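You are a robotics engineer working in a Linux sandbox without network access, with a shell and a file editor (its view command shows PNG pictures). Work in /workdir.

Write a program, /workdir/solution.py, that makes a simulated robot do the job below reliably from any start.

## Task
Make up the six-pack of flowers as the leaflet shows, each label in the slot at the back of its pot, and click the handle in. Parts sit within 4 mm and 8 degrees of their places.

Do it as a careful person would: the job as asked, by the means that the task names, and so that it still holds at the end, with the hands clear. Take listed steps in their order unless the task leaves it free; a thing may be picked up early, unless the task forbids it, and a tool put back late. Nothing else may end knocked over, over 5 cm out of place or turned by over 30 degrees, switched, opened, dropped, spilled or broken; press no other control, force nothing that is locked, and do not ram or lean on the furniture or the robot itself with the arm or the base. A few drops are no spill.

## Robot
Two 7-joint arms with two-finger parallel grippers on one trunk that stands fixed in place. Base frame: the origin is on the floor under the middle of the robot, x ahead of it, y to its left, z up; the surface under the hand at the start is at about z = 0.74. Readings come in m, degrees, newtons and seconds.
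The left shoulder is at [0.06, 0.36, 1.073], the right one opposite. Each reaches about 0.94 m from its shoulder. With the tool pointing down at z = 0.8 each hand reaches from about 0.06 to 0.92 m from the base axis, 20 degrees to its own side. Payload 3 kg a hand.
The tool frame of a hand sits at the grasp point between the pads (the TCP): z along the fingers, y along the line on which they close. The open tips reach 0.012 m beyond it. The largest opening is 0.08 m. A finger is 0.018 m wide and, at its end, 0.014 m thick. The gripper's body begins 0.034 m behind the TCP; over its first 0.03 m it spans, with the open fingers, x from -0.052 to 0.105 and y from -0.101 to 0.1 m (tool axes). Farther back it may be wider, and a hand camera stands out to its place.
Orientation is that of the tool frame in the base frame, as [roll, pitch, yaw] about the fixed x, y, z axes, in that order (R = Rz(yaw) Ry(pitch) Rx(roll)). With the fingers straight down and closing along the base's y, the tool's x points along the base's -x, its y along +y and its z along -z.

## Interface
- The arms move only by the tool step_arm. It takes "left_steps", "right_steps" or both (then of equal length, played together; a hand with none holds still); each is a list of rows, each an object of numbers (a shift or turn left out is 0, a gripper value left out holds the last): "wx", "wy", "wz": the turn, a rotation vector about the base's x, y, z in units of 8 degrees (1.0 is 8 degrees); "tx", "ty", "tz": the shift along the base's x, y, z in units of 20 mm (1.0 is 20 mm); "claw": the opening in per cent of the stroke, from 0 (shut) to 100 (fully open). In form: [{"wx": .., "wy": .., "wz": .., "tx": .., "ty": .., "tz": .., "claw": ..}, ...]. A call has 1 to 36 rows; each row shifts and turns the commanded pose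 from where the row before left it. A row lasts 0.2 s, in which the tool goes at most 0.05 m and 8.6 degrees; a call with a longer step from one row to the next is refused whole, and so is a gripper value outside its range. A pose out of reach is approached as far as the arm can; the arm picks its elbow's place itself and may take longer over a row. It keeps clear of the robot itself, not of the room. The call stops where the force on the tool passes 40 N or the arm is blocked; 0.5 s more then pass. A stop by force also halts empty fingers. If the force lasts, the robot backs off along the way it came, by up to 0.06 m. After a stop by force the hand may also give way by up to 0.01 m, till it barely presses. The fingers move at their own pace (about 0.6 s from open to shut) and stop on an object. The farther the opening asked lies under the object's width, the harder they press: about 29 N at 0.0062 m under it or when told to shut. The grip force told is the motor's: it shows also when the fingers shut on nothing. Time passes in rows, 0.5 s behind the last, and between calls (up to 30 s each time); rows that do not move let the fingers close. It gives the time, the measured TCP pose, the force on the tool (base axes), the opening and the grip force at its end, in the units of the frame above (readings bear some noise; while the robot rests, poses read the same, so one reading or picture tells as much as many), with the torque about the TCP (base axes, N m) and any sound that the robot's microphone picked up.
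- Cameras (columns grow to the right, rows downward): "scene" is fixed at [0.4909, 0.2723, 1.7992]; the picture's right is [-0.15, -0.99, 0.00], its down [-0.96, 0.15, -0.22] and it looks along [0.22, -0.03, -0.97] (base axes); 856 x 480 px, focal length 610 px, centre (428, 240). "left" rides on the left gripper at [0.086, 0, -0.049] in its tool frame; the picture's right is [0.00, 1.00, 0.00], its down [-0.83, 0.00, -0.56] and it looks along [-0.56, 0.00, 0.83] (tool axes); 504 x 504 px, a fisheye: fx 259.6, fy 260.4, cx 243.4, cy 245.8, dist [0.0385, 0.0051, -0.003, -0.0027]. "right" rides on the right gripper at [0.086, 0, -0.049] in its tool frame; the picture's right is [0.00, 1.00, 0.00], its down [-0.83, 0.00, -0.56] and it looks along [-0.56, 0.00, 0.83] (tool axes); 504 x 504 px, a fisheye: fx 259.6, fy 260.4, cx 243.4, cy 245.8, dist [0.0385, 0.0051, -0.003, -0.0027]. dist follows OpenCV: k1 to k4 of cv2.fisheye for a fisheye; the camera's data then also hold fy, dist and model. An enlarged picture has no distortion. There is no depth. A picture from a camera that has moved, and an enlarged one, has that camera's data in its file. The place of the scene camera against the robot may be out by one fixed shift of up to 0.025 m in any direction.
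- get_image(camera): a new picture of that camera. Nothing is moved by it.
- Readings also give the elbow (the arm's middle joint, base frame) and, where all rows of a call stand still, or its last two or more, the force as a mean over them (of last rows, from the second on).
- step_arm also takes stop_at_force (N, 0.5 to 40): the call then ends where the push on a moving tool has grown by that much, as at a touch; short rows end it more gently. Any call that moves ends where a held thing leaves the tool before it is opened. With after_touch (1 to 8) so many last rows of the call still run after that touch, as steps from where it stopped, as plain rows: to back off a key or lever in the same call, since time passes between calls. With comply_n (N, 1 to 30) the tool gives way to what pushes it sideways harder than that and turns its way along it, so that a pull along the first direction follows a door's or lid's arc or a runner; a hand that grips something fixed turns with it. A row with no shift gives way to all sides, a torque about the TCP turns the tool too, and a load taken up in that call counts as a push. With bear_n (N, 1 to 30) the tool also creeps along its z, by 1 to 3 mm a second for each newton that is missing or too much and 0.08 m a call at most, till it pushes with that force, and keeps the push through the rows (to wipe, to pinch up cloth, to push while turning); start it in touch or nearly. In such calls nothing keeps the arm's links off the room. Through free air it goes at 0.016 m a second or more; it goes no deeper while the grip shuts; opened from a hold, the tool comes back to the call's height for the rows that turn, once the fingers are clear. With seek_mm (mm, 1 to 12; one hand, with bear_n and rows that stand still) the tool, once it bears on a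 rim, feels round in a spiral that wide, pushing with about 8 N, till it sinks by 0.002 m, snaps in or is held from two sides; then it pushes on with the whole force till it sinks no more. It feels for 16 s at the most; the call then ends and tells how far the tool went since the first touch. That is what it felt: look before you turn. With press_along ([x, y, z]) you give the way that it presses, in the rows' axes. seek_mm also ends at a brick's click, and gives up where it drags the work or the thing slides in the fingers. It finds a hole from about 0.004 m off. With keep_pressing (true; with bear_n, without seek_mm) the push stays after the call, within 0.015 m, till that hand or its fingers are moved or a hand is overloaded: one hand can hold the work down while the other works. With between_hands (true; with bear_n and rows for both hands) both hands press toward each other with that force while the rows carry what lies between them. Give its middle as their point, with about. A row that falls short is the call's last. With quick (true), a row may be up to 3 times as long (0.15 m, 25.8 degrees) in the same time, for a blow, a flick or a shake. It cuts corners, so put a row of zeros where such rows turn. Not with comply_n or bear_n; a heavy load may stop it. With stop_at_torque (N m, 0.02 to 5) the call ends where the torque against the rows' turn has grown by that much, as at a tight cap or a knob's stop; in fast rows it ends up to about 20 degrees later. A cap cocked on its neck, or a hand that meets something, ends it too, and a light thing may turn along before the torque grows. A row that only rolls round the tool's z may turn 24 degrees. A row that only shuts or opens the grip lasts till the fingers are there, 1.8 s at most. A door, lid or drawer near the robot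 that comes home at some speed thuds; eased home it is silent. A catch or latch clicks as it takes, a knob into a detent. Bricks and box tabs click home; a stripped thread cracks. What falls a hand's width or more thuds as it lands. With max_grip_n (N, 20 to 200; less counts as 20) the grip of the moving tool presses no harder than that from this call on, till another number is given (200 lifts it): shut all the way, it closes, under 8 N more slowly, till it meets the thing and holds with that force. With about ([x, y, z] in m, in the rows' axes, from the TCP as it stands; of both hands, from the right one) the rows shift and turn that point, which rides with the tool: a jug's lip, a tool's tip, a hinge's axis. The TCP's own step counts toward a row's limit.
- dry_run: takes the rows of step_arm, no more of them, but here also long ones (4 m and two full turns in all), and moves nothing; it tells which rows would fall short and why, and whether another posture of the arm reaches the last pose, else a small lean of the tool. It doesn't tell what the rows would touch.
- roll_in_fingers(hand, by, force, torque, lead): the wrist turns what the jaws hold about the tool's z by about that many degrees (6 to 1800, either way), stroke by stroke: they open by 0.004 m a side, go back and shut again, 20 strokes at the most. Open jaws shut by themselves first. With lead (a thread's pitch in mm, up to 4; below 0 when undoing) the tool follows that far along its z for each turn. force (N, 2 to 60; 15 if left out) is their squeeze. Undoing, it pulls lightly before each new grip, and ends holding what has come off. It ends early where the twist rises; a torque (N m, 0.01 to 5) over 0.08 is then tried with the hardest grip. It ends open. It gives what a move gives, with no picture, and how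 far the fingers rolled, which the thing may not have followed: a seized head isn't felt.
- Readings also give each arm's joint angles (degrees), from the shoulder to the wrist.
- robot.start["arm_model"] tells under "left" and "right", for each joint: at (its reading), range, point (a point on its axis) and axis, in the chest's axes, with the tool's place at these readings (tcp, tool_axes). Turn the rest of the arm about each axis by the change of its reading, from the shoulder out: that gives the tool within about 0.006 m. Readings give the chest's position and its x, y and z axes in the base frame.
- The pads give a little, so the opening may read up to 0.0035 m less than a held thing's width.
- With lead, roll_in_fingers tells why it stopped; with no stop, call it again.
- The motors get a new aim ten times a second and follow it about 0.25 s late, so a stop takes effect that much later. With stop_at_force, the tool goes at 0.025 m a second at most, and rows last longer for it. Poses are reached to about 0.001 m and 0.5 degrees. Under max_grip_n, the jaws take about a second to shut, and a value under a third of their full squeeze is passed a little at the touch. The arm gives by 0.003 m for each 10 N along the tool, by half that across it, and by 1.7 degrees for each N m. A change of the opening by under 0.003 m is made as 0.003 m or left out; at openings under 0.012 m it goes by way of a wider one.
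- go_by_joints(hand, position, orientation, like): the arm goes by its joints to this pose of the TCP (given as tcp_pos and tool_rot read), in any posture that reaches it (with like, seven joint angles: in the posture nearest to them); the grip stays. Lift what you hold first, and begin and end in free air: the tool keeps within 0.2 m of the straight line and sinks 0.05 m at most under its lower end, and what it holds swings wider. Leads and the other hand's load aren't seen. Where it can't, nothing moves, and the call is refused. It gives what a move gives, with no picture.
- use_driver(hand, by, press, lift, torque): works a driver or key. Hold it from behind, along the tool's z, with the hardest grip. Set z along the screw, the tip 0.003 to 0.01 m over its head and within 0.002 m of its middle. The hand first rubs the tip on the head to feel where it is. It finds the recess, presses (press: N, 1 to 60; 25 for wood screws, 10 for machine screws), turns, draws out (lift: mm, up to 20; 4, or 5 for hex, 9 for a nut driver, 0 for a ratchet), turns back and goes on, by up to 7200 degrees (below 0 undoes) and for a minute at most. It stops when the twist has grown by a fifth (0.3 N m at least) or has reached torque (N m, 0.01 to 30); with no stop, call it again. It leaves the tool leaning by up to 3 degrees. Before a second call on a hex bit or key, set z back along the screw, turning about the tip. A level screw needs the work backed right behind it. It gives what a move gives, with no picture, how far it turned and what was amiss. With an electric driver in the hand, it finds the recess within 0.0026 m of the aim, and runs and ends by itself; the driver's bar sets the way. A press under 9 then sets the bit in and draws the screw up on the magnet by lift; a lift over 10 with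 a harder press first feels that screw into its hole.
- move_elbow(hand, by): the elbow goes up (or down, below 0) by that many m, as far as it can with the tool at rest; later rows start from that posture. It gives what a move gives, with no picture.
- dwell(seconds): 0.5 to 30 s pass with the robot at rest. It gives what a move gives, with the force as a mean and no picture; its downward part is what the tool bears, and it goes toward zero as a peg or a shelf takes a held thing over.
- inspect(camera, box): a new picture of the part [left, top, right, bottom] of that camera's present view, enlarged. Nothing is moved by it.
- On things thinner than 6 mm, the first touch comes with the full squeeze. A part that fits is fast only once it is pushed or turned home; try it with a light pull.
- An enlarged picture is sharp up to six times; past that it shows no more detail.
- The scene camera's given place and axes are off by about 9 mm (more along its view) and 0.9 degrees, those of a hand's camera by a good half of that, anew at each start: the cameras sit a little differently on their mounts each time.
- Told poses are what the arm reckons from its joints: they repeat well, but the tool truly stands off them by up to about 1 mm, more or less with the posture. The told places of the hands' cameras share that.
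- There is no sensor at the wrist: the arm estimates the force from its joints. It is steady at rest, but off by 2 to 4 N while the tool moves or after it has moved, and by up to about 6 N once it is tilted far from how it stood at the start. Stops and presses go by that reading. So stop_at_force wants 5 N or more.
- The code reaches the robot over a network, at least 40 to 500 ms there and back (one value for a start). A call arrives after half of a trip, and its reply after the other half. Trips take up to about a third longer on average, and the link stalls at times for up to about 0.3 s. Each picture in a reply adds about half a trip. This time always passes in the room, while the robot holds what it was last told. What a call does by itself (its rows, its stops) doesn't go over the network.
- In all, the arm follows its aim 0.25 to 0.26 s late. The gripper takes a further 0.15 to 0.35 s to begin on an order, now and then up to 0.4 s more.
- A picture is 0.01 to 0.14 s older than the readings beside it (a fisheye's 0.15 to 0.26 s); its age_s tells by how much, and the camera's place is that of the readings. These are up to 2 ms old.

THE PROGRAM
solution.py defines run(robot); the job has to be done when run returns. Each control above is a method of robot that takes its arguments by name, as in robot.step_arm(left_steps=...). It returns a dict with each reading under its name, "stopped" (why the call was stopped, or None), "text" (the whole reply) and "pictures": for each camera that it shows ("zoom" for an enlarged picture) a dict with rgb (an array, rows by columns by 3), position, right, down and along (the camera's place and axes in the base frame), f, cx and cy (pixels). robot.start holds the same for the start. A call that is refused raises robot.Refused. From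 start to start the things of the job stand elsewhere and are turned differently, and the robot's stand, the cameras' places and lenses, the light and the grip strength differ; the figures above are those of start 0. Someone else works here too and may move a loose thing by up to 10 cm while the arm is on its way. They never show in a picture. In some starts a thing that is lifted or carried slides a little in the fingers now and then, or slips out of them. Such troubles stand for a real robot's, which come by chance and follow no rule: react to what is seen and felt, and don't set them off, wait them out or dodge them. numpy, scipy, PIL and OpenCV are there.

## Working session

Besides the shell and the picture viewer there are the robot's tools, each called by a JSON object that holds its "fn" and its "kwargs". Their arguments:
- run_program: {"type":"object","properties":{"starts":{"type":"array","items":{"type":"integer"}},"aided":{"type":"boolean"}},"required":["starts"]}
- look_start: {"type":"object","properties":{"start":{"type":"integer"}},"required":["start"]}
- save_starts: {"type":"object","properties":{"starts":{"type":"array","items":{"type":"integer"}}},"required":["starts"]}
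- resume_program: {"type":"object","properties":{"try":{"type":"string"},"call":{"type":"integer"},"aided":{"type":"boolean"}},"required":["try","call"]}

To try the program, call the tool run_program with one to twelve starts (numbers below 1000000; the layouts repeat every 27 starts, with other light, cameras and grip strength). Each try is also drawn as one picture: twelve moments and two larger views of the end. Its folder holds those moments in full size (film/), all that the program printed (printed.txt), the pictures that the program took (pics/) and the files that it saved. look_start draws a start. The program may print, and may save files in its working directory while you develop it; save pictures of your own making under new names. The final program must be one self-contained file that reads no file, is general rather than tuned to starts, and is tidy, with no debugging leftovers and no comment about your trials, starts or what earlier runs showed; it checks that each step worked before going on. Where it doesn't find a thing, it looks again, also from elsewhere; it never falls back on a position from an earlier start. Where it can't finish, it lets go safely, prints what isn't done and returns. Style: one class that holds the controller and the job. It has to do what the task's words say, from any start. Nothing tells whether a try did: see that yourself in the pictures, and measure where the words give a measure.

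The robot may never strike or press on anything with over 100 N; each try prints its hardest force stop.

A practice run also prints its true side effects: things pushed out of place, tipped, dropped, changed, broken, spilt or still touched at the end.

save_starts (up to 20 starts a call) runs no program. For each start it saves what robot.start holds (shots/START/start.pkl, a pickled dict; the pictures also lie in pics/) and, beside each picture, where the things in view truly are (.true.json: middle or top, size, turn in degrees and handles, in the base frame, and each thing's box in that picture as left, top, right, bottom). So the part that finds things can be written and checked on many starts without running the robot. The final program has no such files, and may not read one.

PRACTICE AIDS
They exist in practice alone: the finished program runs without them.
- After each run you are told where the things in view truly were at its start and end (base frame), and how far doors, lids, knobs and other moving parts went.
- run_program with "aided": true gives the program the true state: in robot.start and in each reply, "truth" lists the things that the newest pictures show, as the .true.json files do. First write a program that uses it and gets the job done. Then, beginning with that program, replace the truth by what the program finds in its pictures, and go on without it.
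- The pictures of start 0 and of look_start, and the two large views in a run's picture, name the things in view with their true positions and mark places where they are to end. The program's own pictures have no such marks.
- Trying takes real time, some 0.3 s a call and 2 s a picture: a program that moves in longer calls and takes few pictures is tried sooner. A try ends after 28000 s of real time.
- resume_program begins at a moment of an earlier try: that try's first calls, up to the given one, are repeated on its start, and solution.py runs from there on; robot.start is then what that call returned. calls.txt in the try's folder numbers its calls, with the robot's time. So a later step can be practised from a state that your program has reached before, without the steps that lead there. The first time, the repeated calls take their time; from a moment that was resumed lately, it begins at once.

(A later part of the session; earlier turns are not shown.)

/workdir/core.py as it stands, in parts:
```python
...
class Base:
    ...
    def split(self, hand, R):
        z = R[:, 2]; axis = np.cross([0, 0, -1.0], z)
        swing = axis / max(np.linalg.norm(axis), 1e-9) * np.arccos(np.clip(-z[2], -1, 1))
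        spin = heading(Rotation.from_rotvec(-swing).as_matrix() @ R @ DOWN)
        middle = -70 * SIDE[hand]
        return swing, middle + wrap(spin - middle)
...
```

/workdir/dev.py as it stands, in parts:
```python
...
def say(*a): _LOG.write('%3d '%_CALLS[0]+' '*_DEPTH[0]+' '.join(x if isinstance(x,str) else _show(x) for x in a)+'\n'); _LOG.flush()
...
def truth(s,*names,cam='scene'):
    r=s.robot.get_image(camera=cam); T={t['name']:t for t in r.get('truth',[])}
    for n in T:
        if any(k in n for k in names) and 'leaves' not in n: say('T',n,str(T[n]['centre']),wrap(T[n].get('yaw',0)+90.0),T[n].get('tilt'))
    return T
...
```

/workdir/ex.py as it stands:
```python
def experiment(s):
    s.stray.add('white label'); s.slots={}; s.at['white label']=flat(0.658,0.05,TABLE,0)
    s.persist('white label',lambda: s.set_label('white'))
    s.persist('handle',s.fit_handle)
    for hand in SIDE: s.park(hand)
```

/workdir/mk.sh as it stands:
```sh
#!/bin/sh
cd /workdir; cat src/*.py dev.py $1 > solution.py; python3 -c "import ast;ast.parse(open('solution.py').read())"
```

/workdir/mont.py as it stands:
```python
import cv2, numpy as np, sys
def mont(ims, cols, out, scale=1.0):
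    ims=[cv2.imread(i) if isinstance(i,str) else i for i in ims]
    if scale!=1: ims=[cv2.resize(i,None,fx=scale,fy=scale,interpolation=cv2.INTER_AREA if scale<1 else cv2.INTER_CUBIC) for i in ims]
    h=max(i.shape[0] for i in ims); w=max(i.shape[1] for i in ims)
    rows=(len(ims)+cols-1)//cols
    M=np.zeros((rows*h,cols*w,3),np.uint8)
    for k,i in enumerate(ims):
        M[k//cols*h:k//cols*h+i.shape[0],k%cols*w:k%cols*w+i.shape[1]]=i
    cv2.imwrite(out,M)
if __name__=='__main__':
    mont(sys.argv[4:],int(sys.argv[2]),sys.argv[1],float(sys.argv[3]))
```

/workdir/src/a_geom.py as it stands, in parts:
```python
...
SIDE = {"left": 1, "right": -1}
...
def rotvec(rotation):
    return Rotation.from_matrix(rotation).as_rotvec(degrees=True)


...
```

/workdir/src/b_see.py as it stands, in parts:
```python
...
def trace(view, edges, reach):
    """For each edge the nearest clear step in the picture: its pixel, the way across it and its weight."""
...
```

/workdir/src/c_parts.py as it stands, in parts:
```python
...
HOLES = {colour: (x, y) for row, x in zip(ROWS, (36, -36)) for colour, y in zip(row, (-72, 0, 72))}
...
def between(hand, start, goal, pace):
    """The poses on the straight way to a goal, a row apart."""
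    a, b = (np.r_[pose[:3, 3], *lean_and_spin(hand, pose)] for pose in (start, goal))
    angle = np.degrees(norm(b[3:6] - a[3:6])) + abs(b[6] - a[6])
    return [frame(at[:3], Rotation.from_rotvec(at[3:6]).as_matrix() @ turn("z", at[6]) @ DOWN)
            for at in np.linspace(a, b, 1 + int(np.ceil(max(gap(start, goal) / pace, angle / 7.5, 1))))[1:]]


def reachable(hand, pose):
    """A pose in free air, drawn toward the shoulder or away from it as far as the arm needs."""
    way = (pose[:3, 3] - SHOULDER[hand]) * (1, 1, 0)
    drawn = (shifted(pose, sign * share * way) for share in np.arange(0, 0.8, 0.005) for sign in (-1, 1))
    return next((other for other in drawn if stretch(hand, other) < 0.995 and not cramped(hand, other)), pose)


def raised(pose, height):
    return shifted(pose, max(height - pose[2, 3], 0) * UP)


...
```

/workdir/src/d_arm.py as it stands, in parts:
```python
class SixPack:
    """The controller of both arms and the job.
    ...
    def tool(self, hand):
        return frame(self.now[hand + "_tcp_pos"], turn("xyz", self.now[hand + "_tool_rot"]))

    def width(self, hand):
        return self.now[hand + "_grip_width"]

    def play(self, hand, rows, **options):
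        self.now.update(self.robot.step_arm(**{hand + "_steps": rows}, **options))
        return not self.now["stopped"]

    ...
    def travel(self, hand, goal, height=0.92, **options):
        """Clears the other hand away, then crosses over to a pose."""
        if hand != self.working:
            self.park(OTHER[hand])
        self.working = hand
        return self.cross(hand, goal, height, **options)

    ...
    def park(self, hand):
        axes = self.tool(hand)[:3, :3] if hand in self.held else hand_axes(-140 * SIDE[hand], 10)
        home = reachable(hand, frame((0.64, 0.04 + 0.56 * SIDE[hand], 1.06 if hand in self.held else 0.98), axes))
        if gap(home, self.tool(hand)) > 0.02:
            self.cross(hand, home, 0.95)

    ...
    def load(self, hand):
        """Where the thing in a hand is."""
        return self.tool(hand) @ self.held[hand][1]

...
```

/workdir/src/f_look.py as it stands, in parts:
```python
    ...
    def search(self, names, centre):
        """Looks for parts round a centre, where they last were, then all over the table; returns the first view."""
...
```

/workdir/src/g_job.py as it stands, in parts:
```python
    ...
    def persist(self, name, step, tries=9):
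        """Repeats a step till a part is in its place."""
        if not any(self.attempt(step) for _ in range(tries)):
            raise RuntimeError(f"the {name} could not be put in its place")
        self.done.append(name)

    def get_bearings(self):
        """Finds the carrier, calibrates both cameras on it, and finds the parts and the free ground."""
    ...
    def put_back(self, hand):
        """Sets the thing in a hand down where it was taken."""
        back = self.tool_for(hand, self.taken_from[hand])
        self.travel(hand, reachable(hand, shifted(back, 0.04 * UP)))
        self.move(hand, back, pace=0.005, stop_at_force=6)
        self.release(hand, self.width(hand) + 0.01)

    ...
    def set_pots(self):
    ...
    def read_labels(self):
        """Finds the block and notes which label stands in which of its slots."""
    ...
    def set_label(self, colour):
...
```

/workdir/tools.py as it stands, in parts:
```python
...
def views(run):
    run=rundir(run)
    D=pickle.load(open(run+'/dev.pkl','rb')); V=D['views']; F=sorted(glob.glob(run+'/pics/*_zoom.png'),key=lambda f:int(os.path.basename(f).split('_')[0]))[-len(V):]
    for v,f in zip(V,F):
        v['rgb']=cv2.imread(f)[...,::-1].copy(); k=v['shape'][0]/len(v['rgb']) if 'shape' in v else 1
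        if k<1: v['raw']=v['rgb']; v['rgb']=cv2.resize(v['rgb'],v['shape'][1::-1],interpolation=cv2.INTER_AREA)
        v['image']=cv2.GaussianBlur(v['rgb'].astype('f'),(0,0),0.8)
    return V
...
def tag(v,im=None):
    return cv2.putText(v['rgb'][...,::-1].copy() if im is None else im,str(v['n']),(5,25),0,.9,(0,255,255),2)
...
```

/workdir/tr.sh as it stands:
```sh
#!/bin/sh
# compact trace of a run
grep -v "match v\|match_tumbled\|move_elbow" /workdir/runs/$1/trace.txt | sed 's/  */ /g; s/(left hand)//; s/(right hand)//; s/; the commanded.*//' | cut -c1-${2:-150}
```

```bash
cd /workdir && cat > ex3.py <<'E'
def drop_on_way(s,hand,goal,rng,height=0.92,lo=0.0):
    a=s.tool(hand); path=[a]
    for g in (raised(a,height),raised(goal,height),goal): path+=between(hand,path[-1],reachable(hand,g),0.045)
    k=int(rng.uniform(lo,1)*(len(path)-3))
    steps=[np.r_[(b[:3,3]-a[:3,3])/0.02,rotvec(b[:3,:3]@a[:3,:3].T)/8] for a,b in zip(path,path[1:])]
    rows=[dict(zip(("tx","ty","tz","wx","wy","wz"),st.tolist())) for st in steps][:k+3]
    rows[k]['claw']=(s.width(hand)+0.008)/0.0008; s.play(hand,rows[:36]); say('DROP',s.held[hand][0],s.load(hand))
def hook(s,names):
    rng=np.random.default_rng(int(s.now['right_tcp_pos'][0]*1e5+s.now['right_tcp_pos'][1]*1e4)+globals().get('SEED',0)); travel=SixPack.travel
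    def t(self,hand,goal,height=0.92,**k):
        if hand in self.held and self.held[hand][0] in names and hand=='left':
            names.remove(self.held[hand][0]); self.park('right'); self.working=hand; drop_on_way(self,hand,goal,rng,height); truth(self,self.held[hand][0]); raise InterruptedError(hand)
        return travel(self,hand,goal,height,**k)
    SixPack.travel=t
def tolerant(s,name,step):
    try: s.persist(name,step)
    except RuntimeError as e:
        say('Error',repr(e)); truth(s,name)
        for h in list(s.held): s.put_back(h)
E
cat ex3.py > ex.py; cat >> ex.py <<'E'
def experiment(s):
    hook(s,{'deck','handle','yellow label','red label','white label','pink label'})
    s.get_bearings(); s.persist("deck", s.lay_deck); s.set_pots(); s.read_labels()
    for c in HOLES: tolerant(s,c+' label',lambda: s.set_label(c))
    tolerant(s,'handle',s.fit_handle)
    for hand in SIDE: s.park(hand)
E
./mk.sh ex.py
```

```text
(no output)
```

{"fn": "run_program", "kwargs": {"starts": [81,82,84,87], "aided": true}}

```text
start 81: the program ran to its end; ended at 1374 s after 446 calls; force stops 1, the hardest at 40 N; side effects: none; picture: runs/043_start81/film.png
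truly, at the start (base frame, m): plant carrier middle [0.752, 0.229, 0.758], turned -102.0 degrees; pot deck middle [0.644, 0.507, 0.758], turned -98.0 degrees; red flower middle [0.888, -0.053, 0.768], turned -82.0 degrees; red label middle [0.623, -0.035, 0.78], turned -89.0 degrees; yellow flower middle [0.748, -0.205, 0.768], turned -131.0 degrees; yellow label middle [0.674, -0.089, 0.78], turned -89.0 degrees; purple flower middle [0.734, 0.041, 0.768], turned -96.0 degrees; purple label middle [0.672, 0.021, 0.78], turned -89.0 degrees; white flower middle [0.811, -0.073, 0.768], turned -88.0 degrees; white label middle [0.626, -0.09, 0.78], turned -89.0 degrees; orange flower middle [0.738, -0.099, 0.768], turned -90.0 degrees; orange label middle [0.624, 0.02, 0.78], turned -89.0 degrees; pink flower middle [0.837, 0.029, 0.768], turned -100.0 degrees; pink label middle [0.673, -0.034, 0.78], turned -89.0 degrees; carrier handle middle [0.825, 0.535, 0.819], turned -78.0 degrees; orange flower leaves middle [0.734, -0.1, 0.821], turned to -0.0 degrees (shut 0.0, open 75.0)
truly, at the end (base frame, m): plant carrier middle [0.752, 0.229, 0.758], turned -102.0 degrees; pot deck middle [0.752, 0.229, 0.771], turned -102.0 degrees; red flower middle [0.801, 0.291, 0.773], turned -102.0 degrees; red label middle [0.817, 0.288, 0.809], turned -102.0 degrees; yellow flower middle [0.787, 0.221, 0.773], turned -102.0 degrees; yellow label middle [0.767, 0.188, 0.774], turned -103.0 degrees; purple flower middle [0.773, 0.15, 0.773], turned -102.0 degrees; purple label middle [0.788, 0.148, 0.809], turned -102.0 degrees; white flower middle [0.732, 0.307, 0.773], turned -102.0 degrees; white label middle [0.748, 0.304, 0.809], turned -101.0 degrees; orange flower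 middle [0.717, 0.236, 0.773], turned -102.0 degrees; orange label middle [0.734, 0.23, 0.809], turned -102.0 degrees; pink flower middle [0.701, 0.166, 0.773], turned -102.0 degrees; pink label middle [0.718, 0.163, 0.809], turned -104.0 degrees; carrier handle middle [0.883, 0.475, 0.766], turned -84.0 degrees; deck rest middle [0.644, 0.507, 0.748], turned -98.0 degrees
truly, parts that move: orange flower leaves turns from 0 (shut) to 75 (open) degrees: -0 at the start, -0 to -0 on the way, -0 at the end; purple flower leaves turns from 0 (shut) to 75 (open) degrees: -0 at the start, -0 to -0 on the way, -0 at the end; white flower leaves turns from 0 (shut) to 75 (open) degrees: -0 at the start, -0 to -0 on the way, -0 at the end; yellow flower leaves turns from 0 (shut) to 75 (open) degrees: 0 at the start, 0 to 0 on the way, 0 at the end; pink flower leaves turns from 0 (shut) to 75 (open) degrees: -0 at the start, -0.1 to 5.3 on the way, -0 at the end; red flower leaves turns from 0 (shut) to 75 (open) degrees: 0 at the start, 0 to 0 on the way, 0 at the end

start 82: the program ran to its end; ended at 1525 s after 475 calls; force stops 1, the hardest at 40 N; side effects: none; picture: runs/043_start82/film.png
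truly, at the start (base frame, m): plant carrier middle [0.706, 0.217, 0.758], turned -82.0 degrees; pot deck middle [0.708, 0.502, 0.758], turned -102.0 degrees; red flower middle [0.901, -0.079, 0.768], turned -114.0 degrees; red label middle [0.576, -0.051, 0.78], turned -86.0 degrees; yellow flower middle [0.661, -0.204, 0.768], turned -113.0 degrees; yellow label middle [0.631, -0.102, 0.78], turned -86.0 degrees; purple flower middle [0.707, 0.017, 0.768], turned -76.0 degrees; purple label middle [0.623, 0.008, 0.78], turned -86.0 degrees; white flower middle [0.752, -0.173, 0.768], turned -95.0 degrees; white label middle [0.583, -0.105, 0.78], turned -86.0 degrees; orange flower middle [0.751, -0.092, 0.768], turned -90.0 degrees; orange label middle [0.575, 0.005, 0.78], turned -86.0 degrees; pink flower middle [0.886, 0.022, 0.768], turned -121.0 degrees; pink label middle [0.627, -0.047, 0.78], turned -86.0 degrees; carrier handle middle [0.891, 0.516, 0.819], turned -88.0 degrees; yellow flower leaves middle [0.658, -0.202, 0.822], turned to 0.0 degrees (shut 0.0, open 75.0)
truly, at the end (base frame, m): plant carrier middle [0.707, 0.217, 0.758], turned -82.0 degrees; pot deck middle [0.706, 0.216, 0.771], turned -82.0 degrees; red flower middle [0.731, 0.293, 0.773], turned -82.0 degrees; red label middle [0.748, 0.295, 0.809], turned 98.0 degrees; yellow flower middle [0.742, 0.221, 0.773], turned -81.0 degrees; yellow label middle [0.757, 0.224, 0.809], turned 99.0 degrees; purple flower middle [0.752, 0.151, 0.773], turned -82.0 degrees; purple label middle [0.767, 0.152, 0.809], turned -82.0 degrees; white flower middle [0.659, 0.282, 0.773], turned -82.0 degrees; white label middle [0.676, 0.284, 0.809], turned -86.0 degrees; orange flower middle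 [0.671, 0.211, 0.773], turned -81.0 degrees; orange label middle [0.686, 0.214, 0.809], turned -81.0 degrees; pink flower middle [0.68, 0.141, 0.773], turned -82.0 degrees; pink label middle [0.698, 0.143, 0.809], turned -82.0 degrees; carrier handle middle [0.914, 0.227, 0.749], turned -97.0 degrees; deck rest middle [0.708, 0.502, 0.748], turned -102.0 degrees
truly, parts that move: yellow flower leaves turns from 0 (shut) to 75 (open) degrees: 0 at the start, 0 to 0 on the way, 0 at the end; purple flower leaves turns from 0 (shut) to 75 (open) degrees: -0 at the start, -0 to -0 on the way, -0 at the end; pink flower leaves turns from 0 (shut) to 75 (open) degrees: -0 at the start, -0.1 to 5.6 on the way, -0 at the end; red flower leaves turns from 0 (shut) to 75 (open) degrees: 0 at the start, 0 to 0 on the way, 0 at the end; orange flower leaves turns from 0 (shut) to 75 (open) degrees: -0 at the start, -0 to -0 on the way, -0 at the end; white flower leaves turns from 0 (shut) to 75 (open) degrees: -0 at the start, -0 to -0 on the way, -0 at the end

start 84: the program ran to its end; ended at 2287 s after 686 calls; force stops 0; side effects: none; picture: runs/043_start84/film.png
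truly, at the start (base frame, m): plant carrier middle [0.787, 0.207, 0.758], turned -89.0 degrees; pot deck middle [0.646, 0.51, 0.758], turned -83.0 degrees; red flower middle [0.824, -0.059, 0.768], turned -98.0 degrees; red label middle [0.623, -0.052, 0.78], turned -81.0 degrees; yellow flower middle [0.696, -0.208, 0.768], turned -114.0 degrees; yellow label middle [0.681, -0.099, 0.78], turned -81.0 degrees; purple flower middle [0.745, 0.025, 0.768], turned -89.0 degrees; purple label middle [0.665, 0.01, 0.78], turned -81.0 degrees; white flower middle [0.839, -0.184, 0.768], turned -102.0 degrees; white label middle [0.634, -0.106, 0.78], turned -81.0 degrees; orange flower middle [0.747, -0.064, 0.768], turned -100.0 degrees; orange label middle [0.617, 0.003, 0.78], turned -81.0 degrees; pink flower middle [0.846, 0.021, 0.768], turned -114.0 degrees; pink label middle [0.673, -0.045, 0.78], turned -81.0 degrees; carrier handle middle [0.854, 0.504, 0.819], turned -65.0 degrees; yellow flower leaves middle [0.693, -0.205, 0.822], turned to 0.0 degrees (shut 0.0, open 75.0)
truly, at the end (base frame, m): plant carrier middle [0.788, 0.207, 0.758], turned -89.0 degrees; pot deck middle [0.787, 0.208, 0.771], turned -89.0 degrees; red flower middle [0.823, 0.279, 0.773], turned -90.0 degrees; red label middle [0.838, 0.279, 0.809], turned -90.0 degrees; yellow flower middle [0.824, 0.207, 0.773], turned -90.0 degrees; yellow label middle [0.839, 0.207, 0.809], turned 90.0 degrees; purple flower middle [0.824, 0.136, 0.773], turned -89.0 degrees; purple label middle [0.84, 0.136, 0.809], turned -89.0 degrees; white flower middle [0.751, 0.279, 0.773], turned -89.0 degrees; white label middle [0.768, 0.28, 0.809], turned -89.0 degrees; orange flower middle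 [0.752, 0.206, 0.773], turned -89.0 degrees; orange label middle [0.77, 0.207, 0.809], turned -89.0 degrees; pink flower middle [0.752, 0.136, 0.773], turned -89.0 degrees; pink label middle [0.77, 0.137, 0.809], turned 91.0 degrees; carrier handle middle [1.055, 0.493, 0.749], turned -71.0 degrees; deck rest middle [0.646, 0.51, 0.748], turned -83.0 degrees
truly, parts that move: yellow flower leaves turns from 0 (shut) to 75 (open) degrees: 0 at the start, -0.5 to 0 on the way, 0 at the end; purple flower leaves turns from 0 (shut) to 75 (open) degrees: -0 at the start, -0 to -0 on the way, -0 at the end; orange flower leaves turns from 0 (shut) to 75 (open) degrees: -0 at the start, -0 to -0 on the way, -0 at the end; pink flower leaves turns from 0 (shut) to 75 (open) degrees: -0 at the start, -0.2 to 0.1 on the way, -0 at the end; red flower leaves turns from 0 (shut) to 75 (open) degrees: 0 at the start, 0 to 0 on the way, 0 at the end; white flower leaves turns from 0 (shut) to 75 (open) degrees: -0 at the start, -0 to -0 on the way, -0 at the end

start 87: the program ran to its end; ended at 1884 s after 541 calls; force stops 0; side effects: none; picture: runs/043_start87/film.png
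truly, at the start (base frame, m): plant carrier middle [0.749, 0.237, 0.758], turned -99.0 degrees; pot deck middle [0.662, 0.547, 0.758], turned -93.0 degrees; red flower middle [0.834, -0.045, 0.768], turned -79.0 degrees; red label middle [0.594, -0.108, 0.78], turned -78.0 degrees; yellow flower middle [0.758, -0.182, 0.768], turned -72.0 degrees; yellow label middle [0.655, -0.152, 0.78], turned -78.0 degrees; purple flower middle [0.67, 0.04, 0.768], turned -58.0 degrees; purple label middle [0.632, -0.044, 0.78], turned -78.0 degrees; white flower middle [0.896, -0.166, 0.768], turned -120.0 degrees; white label middle [0.608, -0.162, 0.78], turned -78.0 degrees; orange flower middle [0.754, -0.09, 0.768], turned -69.0 degrees; orange label middle [0.585, -0.054, 0.78], turned -78.0 degrees; pink flower middle [0.831, 0.034, 0.768], turned -83.0 degrees; pink label middle [0.643, -0.098, 0.78], turned -78.0 degrees; carrier handle middle [0.822, 0.55, 0.819], turned -88.0 degrees; yellow flower leaves middle [0.754, -0.181, 0.822], turned to 0.0 degrees (shut 0.0, open 75.0)
truly, at the end (base frame, m): plant carrier middle [0.749, 0.237, 0.758], turned -99.0 degrees; pot deck middle [0.749, 0.237, 0.771], turned -99.0 degrees; red flower middle [0.795, 0.303, 0.773], turned -99.0 degrees; red label middle [0.811, 0.3, 0.809], turned -99.0 degrees; yellow flower middle [0.784, 0.231, 0.773], turned -99.0 degrees; yellow label middle [0.801, 0.229, 0.809], turned -98.0 degrees; purple flower middle [0.773, 0.16, 0.773], turned -99.0 degrees; purple label middle [0.788, 0.158, 0.809], turned -99.0 degrees; white flower middle [0.724, 0.314, 0.773], turned -99.0 degrees; white label middle [0.742, 0.311, 0.809], turned 81.0 degrees; orange flower middle [0.714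, 0.242, 0.773], turned -99.0 degrees; orange label middle [0.729, 0.239, 0.809], turned -98.0 degrees; pink flower middle [0.702, 0.171, 0.773], turned -98.0 degrees; pink label middle [0.72, 0.17, 0.809], turned -100.0 degrees; carrier handle middle [0.877, 0.473, 0.763], turned -99.0 degrees; deck rest middle [0.662, 0.547, 0.748], turned -93.0 degrees
truly, parts that move: yellow flower leaves turns from 0 (shut) to 75 (open) degrees: 0 at the start, 0 to 0.1 on the way, 0 at the end; purple flower leaves turns from 0 (shut) to 75 (open) degrees: -0 at the start, -0 to -0 on the way, -0 at the end; orange flower leaves turns from 0 (shut) to 75 (open) degrees: -0 at the start, -0 to -0 on the way, -0 at the end; red flower leaves turns from 0 (shut) to 75 (open) degrees: 0 at the start, 0 to 0 on the way, 0 at the end; pink flower leaves turns from 0 (shut) to 75 (open) degrees: -0 at the start, -0 to 2.6 on the way, -0 at the end; white flower leaves turns from 0 (shut) to 75 (open) degrees: -0 at the start, -0 to -0 on the way, -0 at the end
```

```bash
cd /workdir && for s in 81 82 84 87; do echo == $s; ./tr.sh 043_start$s 170 | sed -n '/DROP handle/,$p' | grep -v "fit_handle\|find_stray" | head -22; done; python3 - <<'E'
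import re
L=open('/workdir/runs/043_start84/trace.txt').read().split('\n')
for i,l in enumerate(L):
    if '> settle_label' in l: print(l, [x.split()[2] for x in L[i:i+5] if 'match v' in x][:1])
E
```

```text
== 81
435 DROP handle [781.9 360.9 855.4|0.2 0.2 -1.5]
436 T carrier handle [0.883, 0.475, 0.766] 6 104
437 claw left 0.07 -> 0.0693
439 TRUE carrier handle [0.883, 0.475, 0.766] 6 tilt 104 was [0.825, 0.535, 0.819]
443 spot_stray handle 0.11 -> [810.4 468.3 783.9|-179.1 75.5 -172.8]
444 Error RuntimeError("the handle has slipped to where the fingers don't get at it")
445 T carrier handle [0.883, 0.475, 0.766] 6 104
446 end (deck purple yellow red pink orange white purple label) {left[-0.6 2.1 -4.0|-0.3 0.2 0.2] right[3.9 -0.3 -5.9|0.2 0.2 -0.5]} clock 1374
== 82
436 DROP handle [705.3 218.7 790.4|-0.4 -0.0 8.9]
437 T carrier handle [0.914, 0.227, 0.749] -7 90
438 claw left 0.07 -> 0.0705
440 TRUE carrier handle [0.914, 0.227, 0.749] -7 tilt 90 was [0.891, 0.516, 0.819]
444 spot_stray handle 0.11 -> None
450 spot_stray handle 0.11 -> None
456 spot_stray handle 0.11 -> None
462 spot_stray handle 0.11 -> [711.0 280.4 717.2|0.6 77.1 -5.6]
463 plan_regain handle -> (handle left [-6.0 117.0 110.0|180.0 -90.0 0.0] 0.008 [695.5 -337.0 749.0|-90.0 90.0 0.0])
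463 > lay_stray handle left [-6.0 117.0 110.0|180.0 -90.0 0.0]
463 > take_stray handle [711.0 280.4 717.2|0.6 77.1 -5.6] left
465 move left STOP [826.1 385.5 753.8|-179.9 -12.9 -6.2] err [-2.8 0.2 6. ] F [-1.1 -0.8 2.9] w 0.0163 2 : the force on the tool passed its limit at 40 N (the readings ar
466 < take_stray False
466 < lay_stray False
472 spot_stray handle 0.11 -> [988.5 220.3 748.0|60.6 89.8 -125.9]
473 Error RuntimeError("the handle has slipped to where the fingers don't get at it")
474 T carrier handle [0.914, 0.227, 0.749] -7 90
475 end (deck purple yellow red pink orange white purple label) {left[-1.5 -6.1 -2.4|0.6 0.2 0.7] right[-5.0 -2.3 -0.9|0.2 0.1 -0.5]} clock 1525
== 84
645 DROP handle [815.4 339.0 856.9|0.2 0.5 11.2]
646 T carrier handle [1.055, 0.493, 0.749] 19 90
647 claw left 0.07 -> 0.0696
649 TRUE carrier handle [1.055, 0.493, 0.749] 19 tilt 90 was [0.854, 0.504, 0.819]
653 spot_stray handle 0.11 -> None
659 spot_stray handle 0.11 -> None
665 spot_stray handle 0.11 -> None
671 spot_stray handle 0.11 -> None
677 spot_stray handle 0.11 -> None
684 spot_stray handle 0.11 -> None
684 Error RuntimeError('the handle slipped out of the hand and was not found again')
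685 T carrier handle [1.055, 0.493, 0.749] 19 90
686 end (deck yellow purple red orange pink white purple label) {left[-3.5 3.2 -4.7|-0.4 -0.0 -0.0] right[-0.9 -3.1 -1.7|-0.1 -0.1 0.1]} clock 2287
== 87
530 DROP handle [803.1 472.5 856.6|0.2 -0.2 -0.7]
531 T carrier handle [0.884, 0.473, 0.779] -7 113
532 TEXT heard: thud
532 claw left 0.07 -> 0.0697
534 TRUE carrier handle [0.877, 0.473, 0.763] -9 tilt 101 was [0.822, 0.55, 0.819]
538 spot_stray handle 0.11 -> [804.3 485.3 777.8|-179.8 78.6 171.7]
539 Error RuntimeError("the handle has slipped to where the fingers don't get at it")
540 T carrier handle [0.877, 0.473, 0.763] -9 101
541 end (deck purple yellow red orange pink white purple label) {left[5.2 2.1 -1.8|-0.2 0.1 -0.1] right[-1.6 -2.2 -1.9|0.1 0.0 0.1]} clock 1884
319  > settle_label purple ['v105']
381  > settle_label yellow ['v123']
443  > settle_label red ['v141']
546  > settle_label pink ['v173']
565  > settle_label orange ['v178']
632  > settle_label white ['v198']
```

```bash
cd /workdir && python3 - <<'E'
from tools import *
V=views('043:84')
mont([tag(V[i]) for i in (105,123,141,173)],4,'v/a.png',0.55)
ims=[]
for s in (81,82,84,87):
    f=sorted(glob.glob(f'runs/043_start{s}/pics/*scene*.png'))[-1]; ims.append(cv2.imread(f))
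mont(ims,2,'v/b.png',0.9)
E
```

```text
(no output)
```

View /workdir/v/a.png

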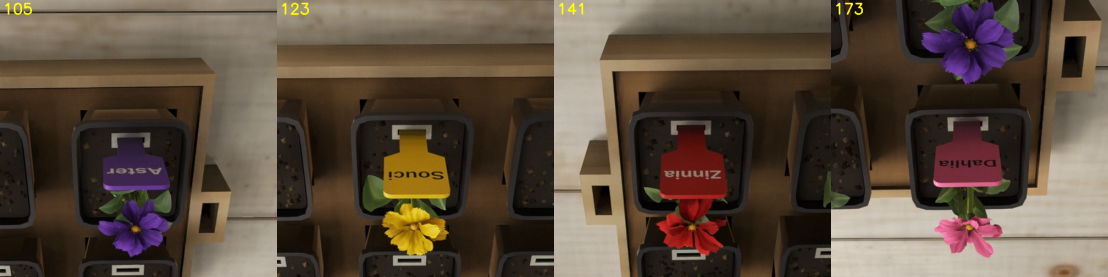

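View /workdir/v/b.png

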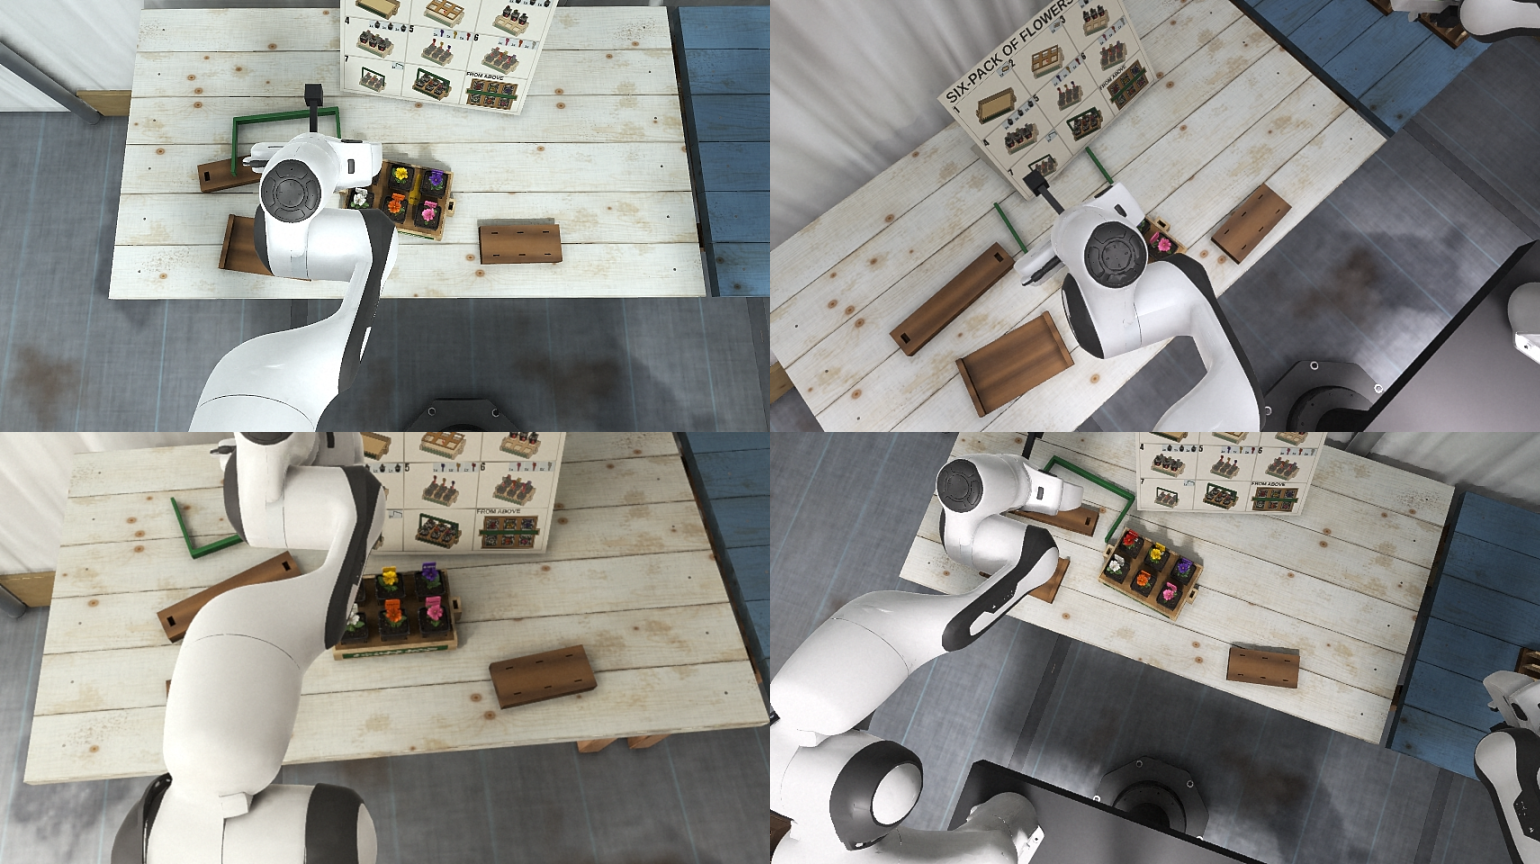

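```bash
cd /workdir && python3 - <<'E'
import glob,re
for d in sorted(glob.glob('runs/0[2-4]*_start*')):
    try: L=open(d+'/trace.txt').read().split('\n')
    except: continue
    if any('DROP' in l for l in L) and not any('SLIP' in l for l in L): continue
    n=0; out=[]
    for l in L:
        m=re.search(r'claw (\w+) 0 -> (\S+)',l)
        if m and float(m[2])>0.0001: n+=1; w=float(m[2])
        if 'SLIP' in l: out.append((n,w))
    if n>=10 or out: print(d[5:],n,out,end=' | ')
E
```

```text
021_start60 17 [] | 021_start63 19 [] | 023_start61 16 [] | 023_start64 17 [] | 023_start65 17 [] | 023_start67 16 [] | 029_start66 1 [(1, 0.0516)] | 030_start66 2 [(1, 0.0516)] | 031_start66 7 [(5, 0.0519)] | 032_start70 12 [(3, 0.0518), (8, 0.0518), (9, 0.0518), (12, 0.0518)] | 032_start71 16 [] | 032_start72 17 [] | 032_start73 3 [(3, 0.0517)] | 032_start74 18 [] | 032_start75 20 [] | 032_start76 16 [] | 032_start77 18 [] | 032_start78 16 [] | 032_start79 5 [(5, 0.0519)] | 033_start70 1 [(1, 0.0515)] | 034_start1 12 [(9, 0.0478)] | 035_start70 10 [(3, 0.0518), (10, 0.0518)] | 035_start73 16 [] | 035_start79 16 [] | 036_start80 17 [] | 036_start81 18 [] | 036_start82 18 [(8, 0.0517)] | 036_start83 17 [(9, 0.0517), (17, 0.0008)] | 036_start84 22 [(1, 0.0246), (10, 0.0516)] | 036_start85 7 [(5, 0.0517)] | 036_start86 18 [] | 036_start87 17 [] | 036_start88 18 [(2, 0.0517)] | 036_start89 17 [] | 043_start84 33 [(3, 0.0516), (13, 0.0516), (26, 0.0104)] | 
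```

```bash
cd /workdir && for s in 81 82 84 87; do echo == $s; ./tr.sh 043_start$s 400 | sed '/DROP handle/,$d' | grep -E "DROP|^ ?[0-9]+ T |> (pass_stray|lay_stray|drag_label|take_stray|put_back)|False|Error|SLIP|40 N|spot_stray.*None" | grep -v "set_label False\|lay_deck False\|pass_stray False\|drag_label False" | sed -E 's/> (pass_stray|lay_stray|drag_label) ([a-z]+( label)?).*/\1/; s/> take_stray.* (left|right)$/take \1/; s/DROP ([a-z]+( label)?).*/\nDROP \1/' | cut -c1-110 | tr '\n' ';' | sed 's/;DROP/\nDROP/g'; echo; done
```

```text
== 81
 33 
DROP deck; 34 T pot deck [0.643, 0.506, 0.758] -8 0; 34 T deck rest [0.644, 0.507, 0.748] -8 0; 42 take left;220 
DROP yellow label;221 T yellow label [0.767, 0.187, 0.774] -13 90;235 Error RuntimeError("the yellow label has slipped to where the fingers don't get at it");236 T yellow label [0.767, 0.187, 0.774] -13 90;243 
DROP red label;244 T red label [0.623, -0.037, 0.78] 0 4;258 take left;278 
DROP pink label;279 T pink label [0.712, 0.097, 0.741] -53 90;293 drag_label;312 pass_stray;312 take right;358 
DROP white label;359 T white label [0.642, 0.308, 0.741] -157 90;373 drag_label;390 drag_label;392 move left STOP [582.4 203.2 753.6|179.9 -0.1 142.8] err [0.1 0.1 7.8] F [1.2 0.5 2.4] w 0 2 : the force on;407 pass_stray;407 take right;
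== 82
 33 
DROP deck; 34 T pot deck [0.706, 0.314, 0.778] 1 0; 42 take left;193 
DROP yellow label;194 T yellow label [0.739, 0.06, 0.741] -149 90;208 drag_label;227 pass_stray;227 take right;256 
DROP red label;257 T red label [0.665, 0.063, 0.741] -33 90;271 drag_label;288 pass_stray;288 take right;320 
DROP pink label;321 T pink label [0.625, -0.046, 0.78] 3 1;335 take left;373 
DROP white label;374 T white label [0.623, 0.066, 0.745] 38 85;388 drag_label;407 pass_stray;407 take right;
== 84
 31 
DROP deck; 32 T pot deck [0.741, 0.306, 0.778] 3 0; 40 take left; 62 SLIP [686.8 -178.1 919.8|179.9 -25.1 -22.3] 0.0276; 76 < take_pot False;218 < take_pot False;228 SLIP [791.3 -108.7 855.0|179.9 -29.9 -15.3] 0.0396;270 < take_pot False;328 
DROP yellow label;329 T yellow label [0.805, 0.053, 0.741] -138 90;343 drag_label;362 pass_stray;362 take right;390 
DROP red label;391 T red label [0.632, -0.04, 0.767] 6 89;405 drag_label;423 pass_stray;423 take right;452 
DROP pink label;453 T pink label [0.77, 0.041, 0.741] -173 90;468 drag_label;487 drag_label;506 pass_stray;506 take right;511 SLIP [759.6 -40.1 791.7|179.9 0.0 -171.0] 0;526 pass_stray;526 take right;578 
DROP white label;579 T white label [0.65, 0.234, 0.741] -123 90;593 drag_label;611 pass_stray;611 take right;
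== 87
 33 
DROP deck; 34 T pot deck [0.686, 0.471, 0.757] -7 6; 34 T deck rest [0.662, 0.547, 0.748] -3 0; 42 take left;209 
DROP yellow label;210 T yellow label [0.675, 0.108, 0.741] -38 90;217 spot_stray yellow label 0.11 -> None;223 spot_stray yellow label 0.11 -> None;229 spot_stray yellow label 0.11 -> None;235 spot_stray yellow label 0.11 -> None;248 drag_label;267 drag_label;287 drag_label;308 pass_stray;308 take right;337 
DROP red label;338 T red label [0.748, 0.063, 0.741] 4 90;352 drag_label;370 pass_stray;370 take right;399 
DROP pink label;400 T pink label [0.695, -0.083, 0.741] 10 90;414 pass_stray;414 take right;457 
DROP white label;458 T white label [0.652, -0.038, 0.768] -129 131;485 drag_label;502 pass_stray;502 take right;
```

```bash
cd /workdir && ./tr.sh 043_start81 230 | awk '$1>=373 && $1<=408' ; ./tr.sh 043_start87 150 | awk '$1>=209 && $1<=309' | grep -v "set_label\|find_stray\|plan_regain"; sed -n '392p' runs/043_start81/calls.txt
```

```text
373 plan_regain white label -> (white label left [0.0 0.0 13.6|180.0 0.0 -60.0] ([26.2 19.3 0.0|0.0 0.0 -0.0] [52.3 38.6 0.0|0.0 0.0 -0.0] [78.5 57.9 0.0|0.0 0.0 -0.0] [104.6 77.2 0.0|0.0 0.0 -0.0]))
373 > drag_label white label left [0.0 0.0 13.6|180.0 0.0 -60.0]
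375 move left STOP [642.0 308.8 753.6|-179.8 0.2 143.6] err [ 0.2 -0.2 8. ] F [0.6 0.5 3.3] w 0 2 : touch
377 < drag_label False
377 < set_label False
377 > set_label white
377 > find_stray white label
379 TRUE white label [0.583, 0.203, 0.741] -157 tilt 90 was [0.642, 0.308, 0.741]
383 spot_stray white label 0.11 -> [613.8 216.4 741.9|-88.4 84.3 114.4]
390 plan_regain white label -> (white label left [0.0 0.0 13.6|180.0 0.0 -60.0] ([7.8 18.4 0.0|0.0 0.0 2.8] [15.5 36.9 0.0|0.0 0.0 11.2] [23.3 55.3 0.0|0.0 0.0 25.3] [31.0 73.7 0.0|0.0 0.0 45.0]))
390 > drag_label white label left [0.0 0.0 13.6|180.0 0.0 -60.0]
392 move left STOP [582.4 203.2 753.6|179.9 -0.1 142.8] err [0.1 0.1 7.8] F [1.2 0.5 2.4] w 0 2 : the force on the tool passed its limit at 40 N (the readings are from after the 
394 < drag_label False
394 < set_label False
394 > set_label white
394 > find_stray white label
396 TRUE white label [0.574, 0.137, 0.741] -119 tilt 90 was [0.583, 0.203, 0.741]
400 spot_stray white label 0.11 -> [590.0 167.9 741.9|-96.0 86.4 145.7]
407 plan_regain white label -> (white label [-8.2 0.0 31.0|-0.0 90.0 0.0] 0.011 ([0.0 0.0 73.0|-180.0 0.0 90.0] [0.0 0.0 73.3|-180.0 5.0 90.0] [0.0 0.0 73.7|-180.0 10.0 90.0] [0.0 0.0 74.1|180.0 15.0 90.0] [0.0 0.0 74.4|-180.0 20.
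407 > pass_stray white label [-8.2 0.0 31.0|-0.0 90.0 0.0] 0.011
407 > take_stray white label [590.5 167.7 740.7|-106.2 90.0 135.3] right
209 TEXT heard: thud
209 DROP yellow label [801.1 229.4 846.8|-0.4 0.2 -8.6]
210 T yellow label [0.675, 0.108, 0.741] -38 90
211 claw left 0.07 -> 0.0696
213 TRUE yellow label [0.675, 0.108, 0.741] -38 tilt 90 was [0.655, -0.152, 0.78]
217 spot_stray yellow label 0.11 -> None
223 spot_stray yellow label 0.11 -> None
229 spot_stray yellow label 0.11 -> None
235 spot_stray yellow label 0.11 -> None
241 spot_stray yellow label 0.11 -> [648.4 129.9 739.9|-81.3 89.2 -119.2]
248 > drag_label yellow label right [-2.2 3.8 16.0|180.0 20.0 -60.0]
251 move right STOP [675.7 112.9 759.7|179.9 20.0 -97.5] err [-0.4 -0.2 11.9] F [ 1.2 -3.4 2. ] w 0 2 : touch
253 < drag_label False
260 spot_stray yellow label 0.11 -> [647.7 130.1 741.0|160.0 88.7 122.9]
267 > drag_label yellow label right [-2.2 3.8 16.0|180.0 20.0 -60.0]
270 move right STOP [675.5 112.6 768.8|-179.9 19.9 -96.4] err [-0.6 -0.5 20.9] F [ 2.1 -1.7 0.7] w 0 2 : touch
272 < drag_label False
280 spot_stray yellow label 0.11 -> [647.7 130.1 741.4|-168.2 88.9 154.5]
287 > drag_label yellow label right [-2.2 3.8 16.0|180.0 20.0 -60.0]
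290 move right STOP [676.7 113.1 755.3|179.7 19.8 -97.8] err [ 0.3 -0.2 7.5] F [ 1.1 -3.3 3. ] w 0 2 : touch
292 < drag_label False
296 TRUE yellow label [0.733, 0.008, 0.741] -36 tilt 90 was [0.675, 0.108, 0.741]
300 spot_stray yellow label 0.11 -> [706.3 29.6 740.2|-90.5 88.6 -126.2]
308 > pass_stray yellow label [-8.2 0.0 31.0|-0.0 90.0 0.0] 0.011
308 > take_stray yellow label [706.2 29.3 740.8|-146.7 90.0 177.6] right
392 1165.5 s step_arm
```

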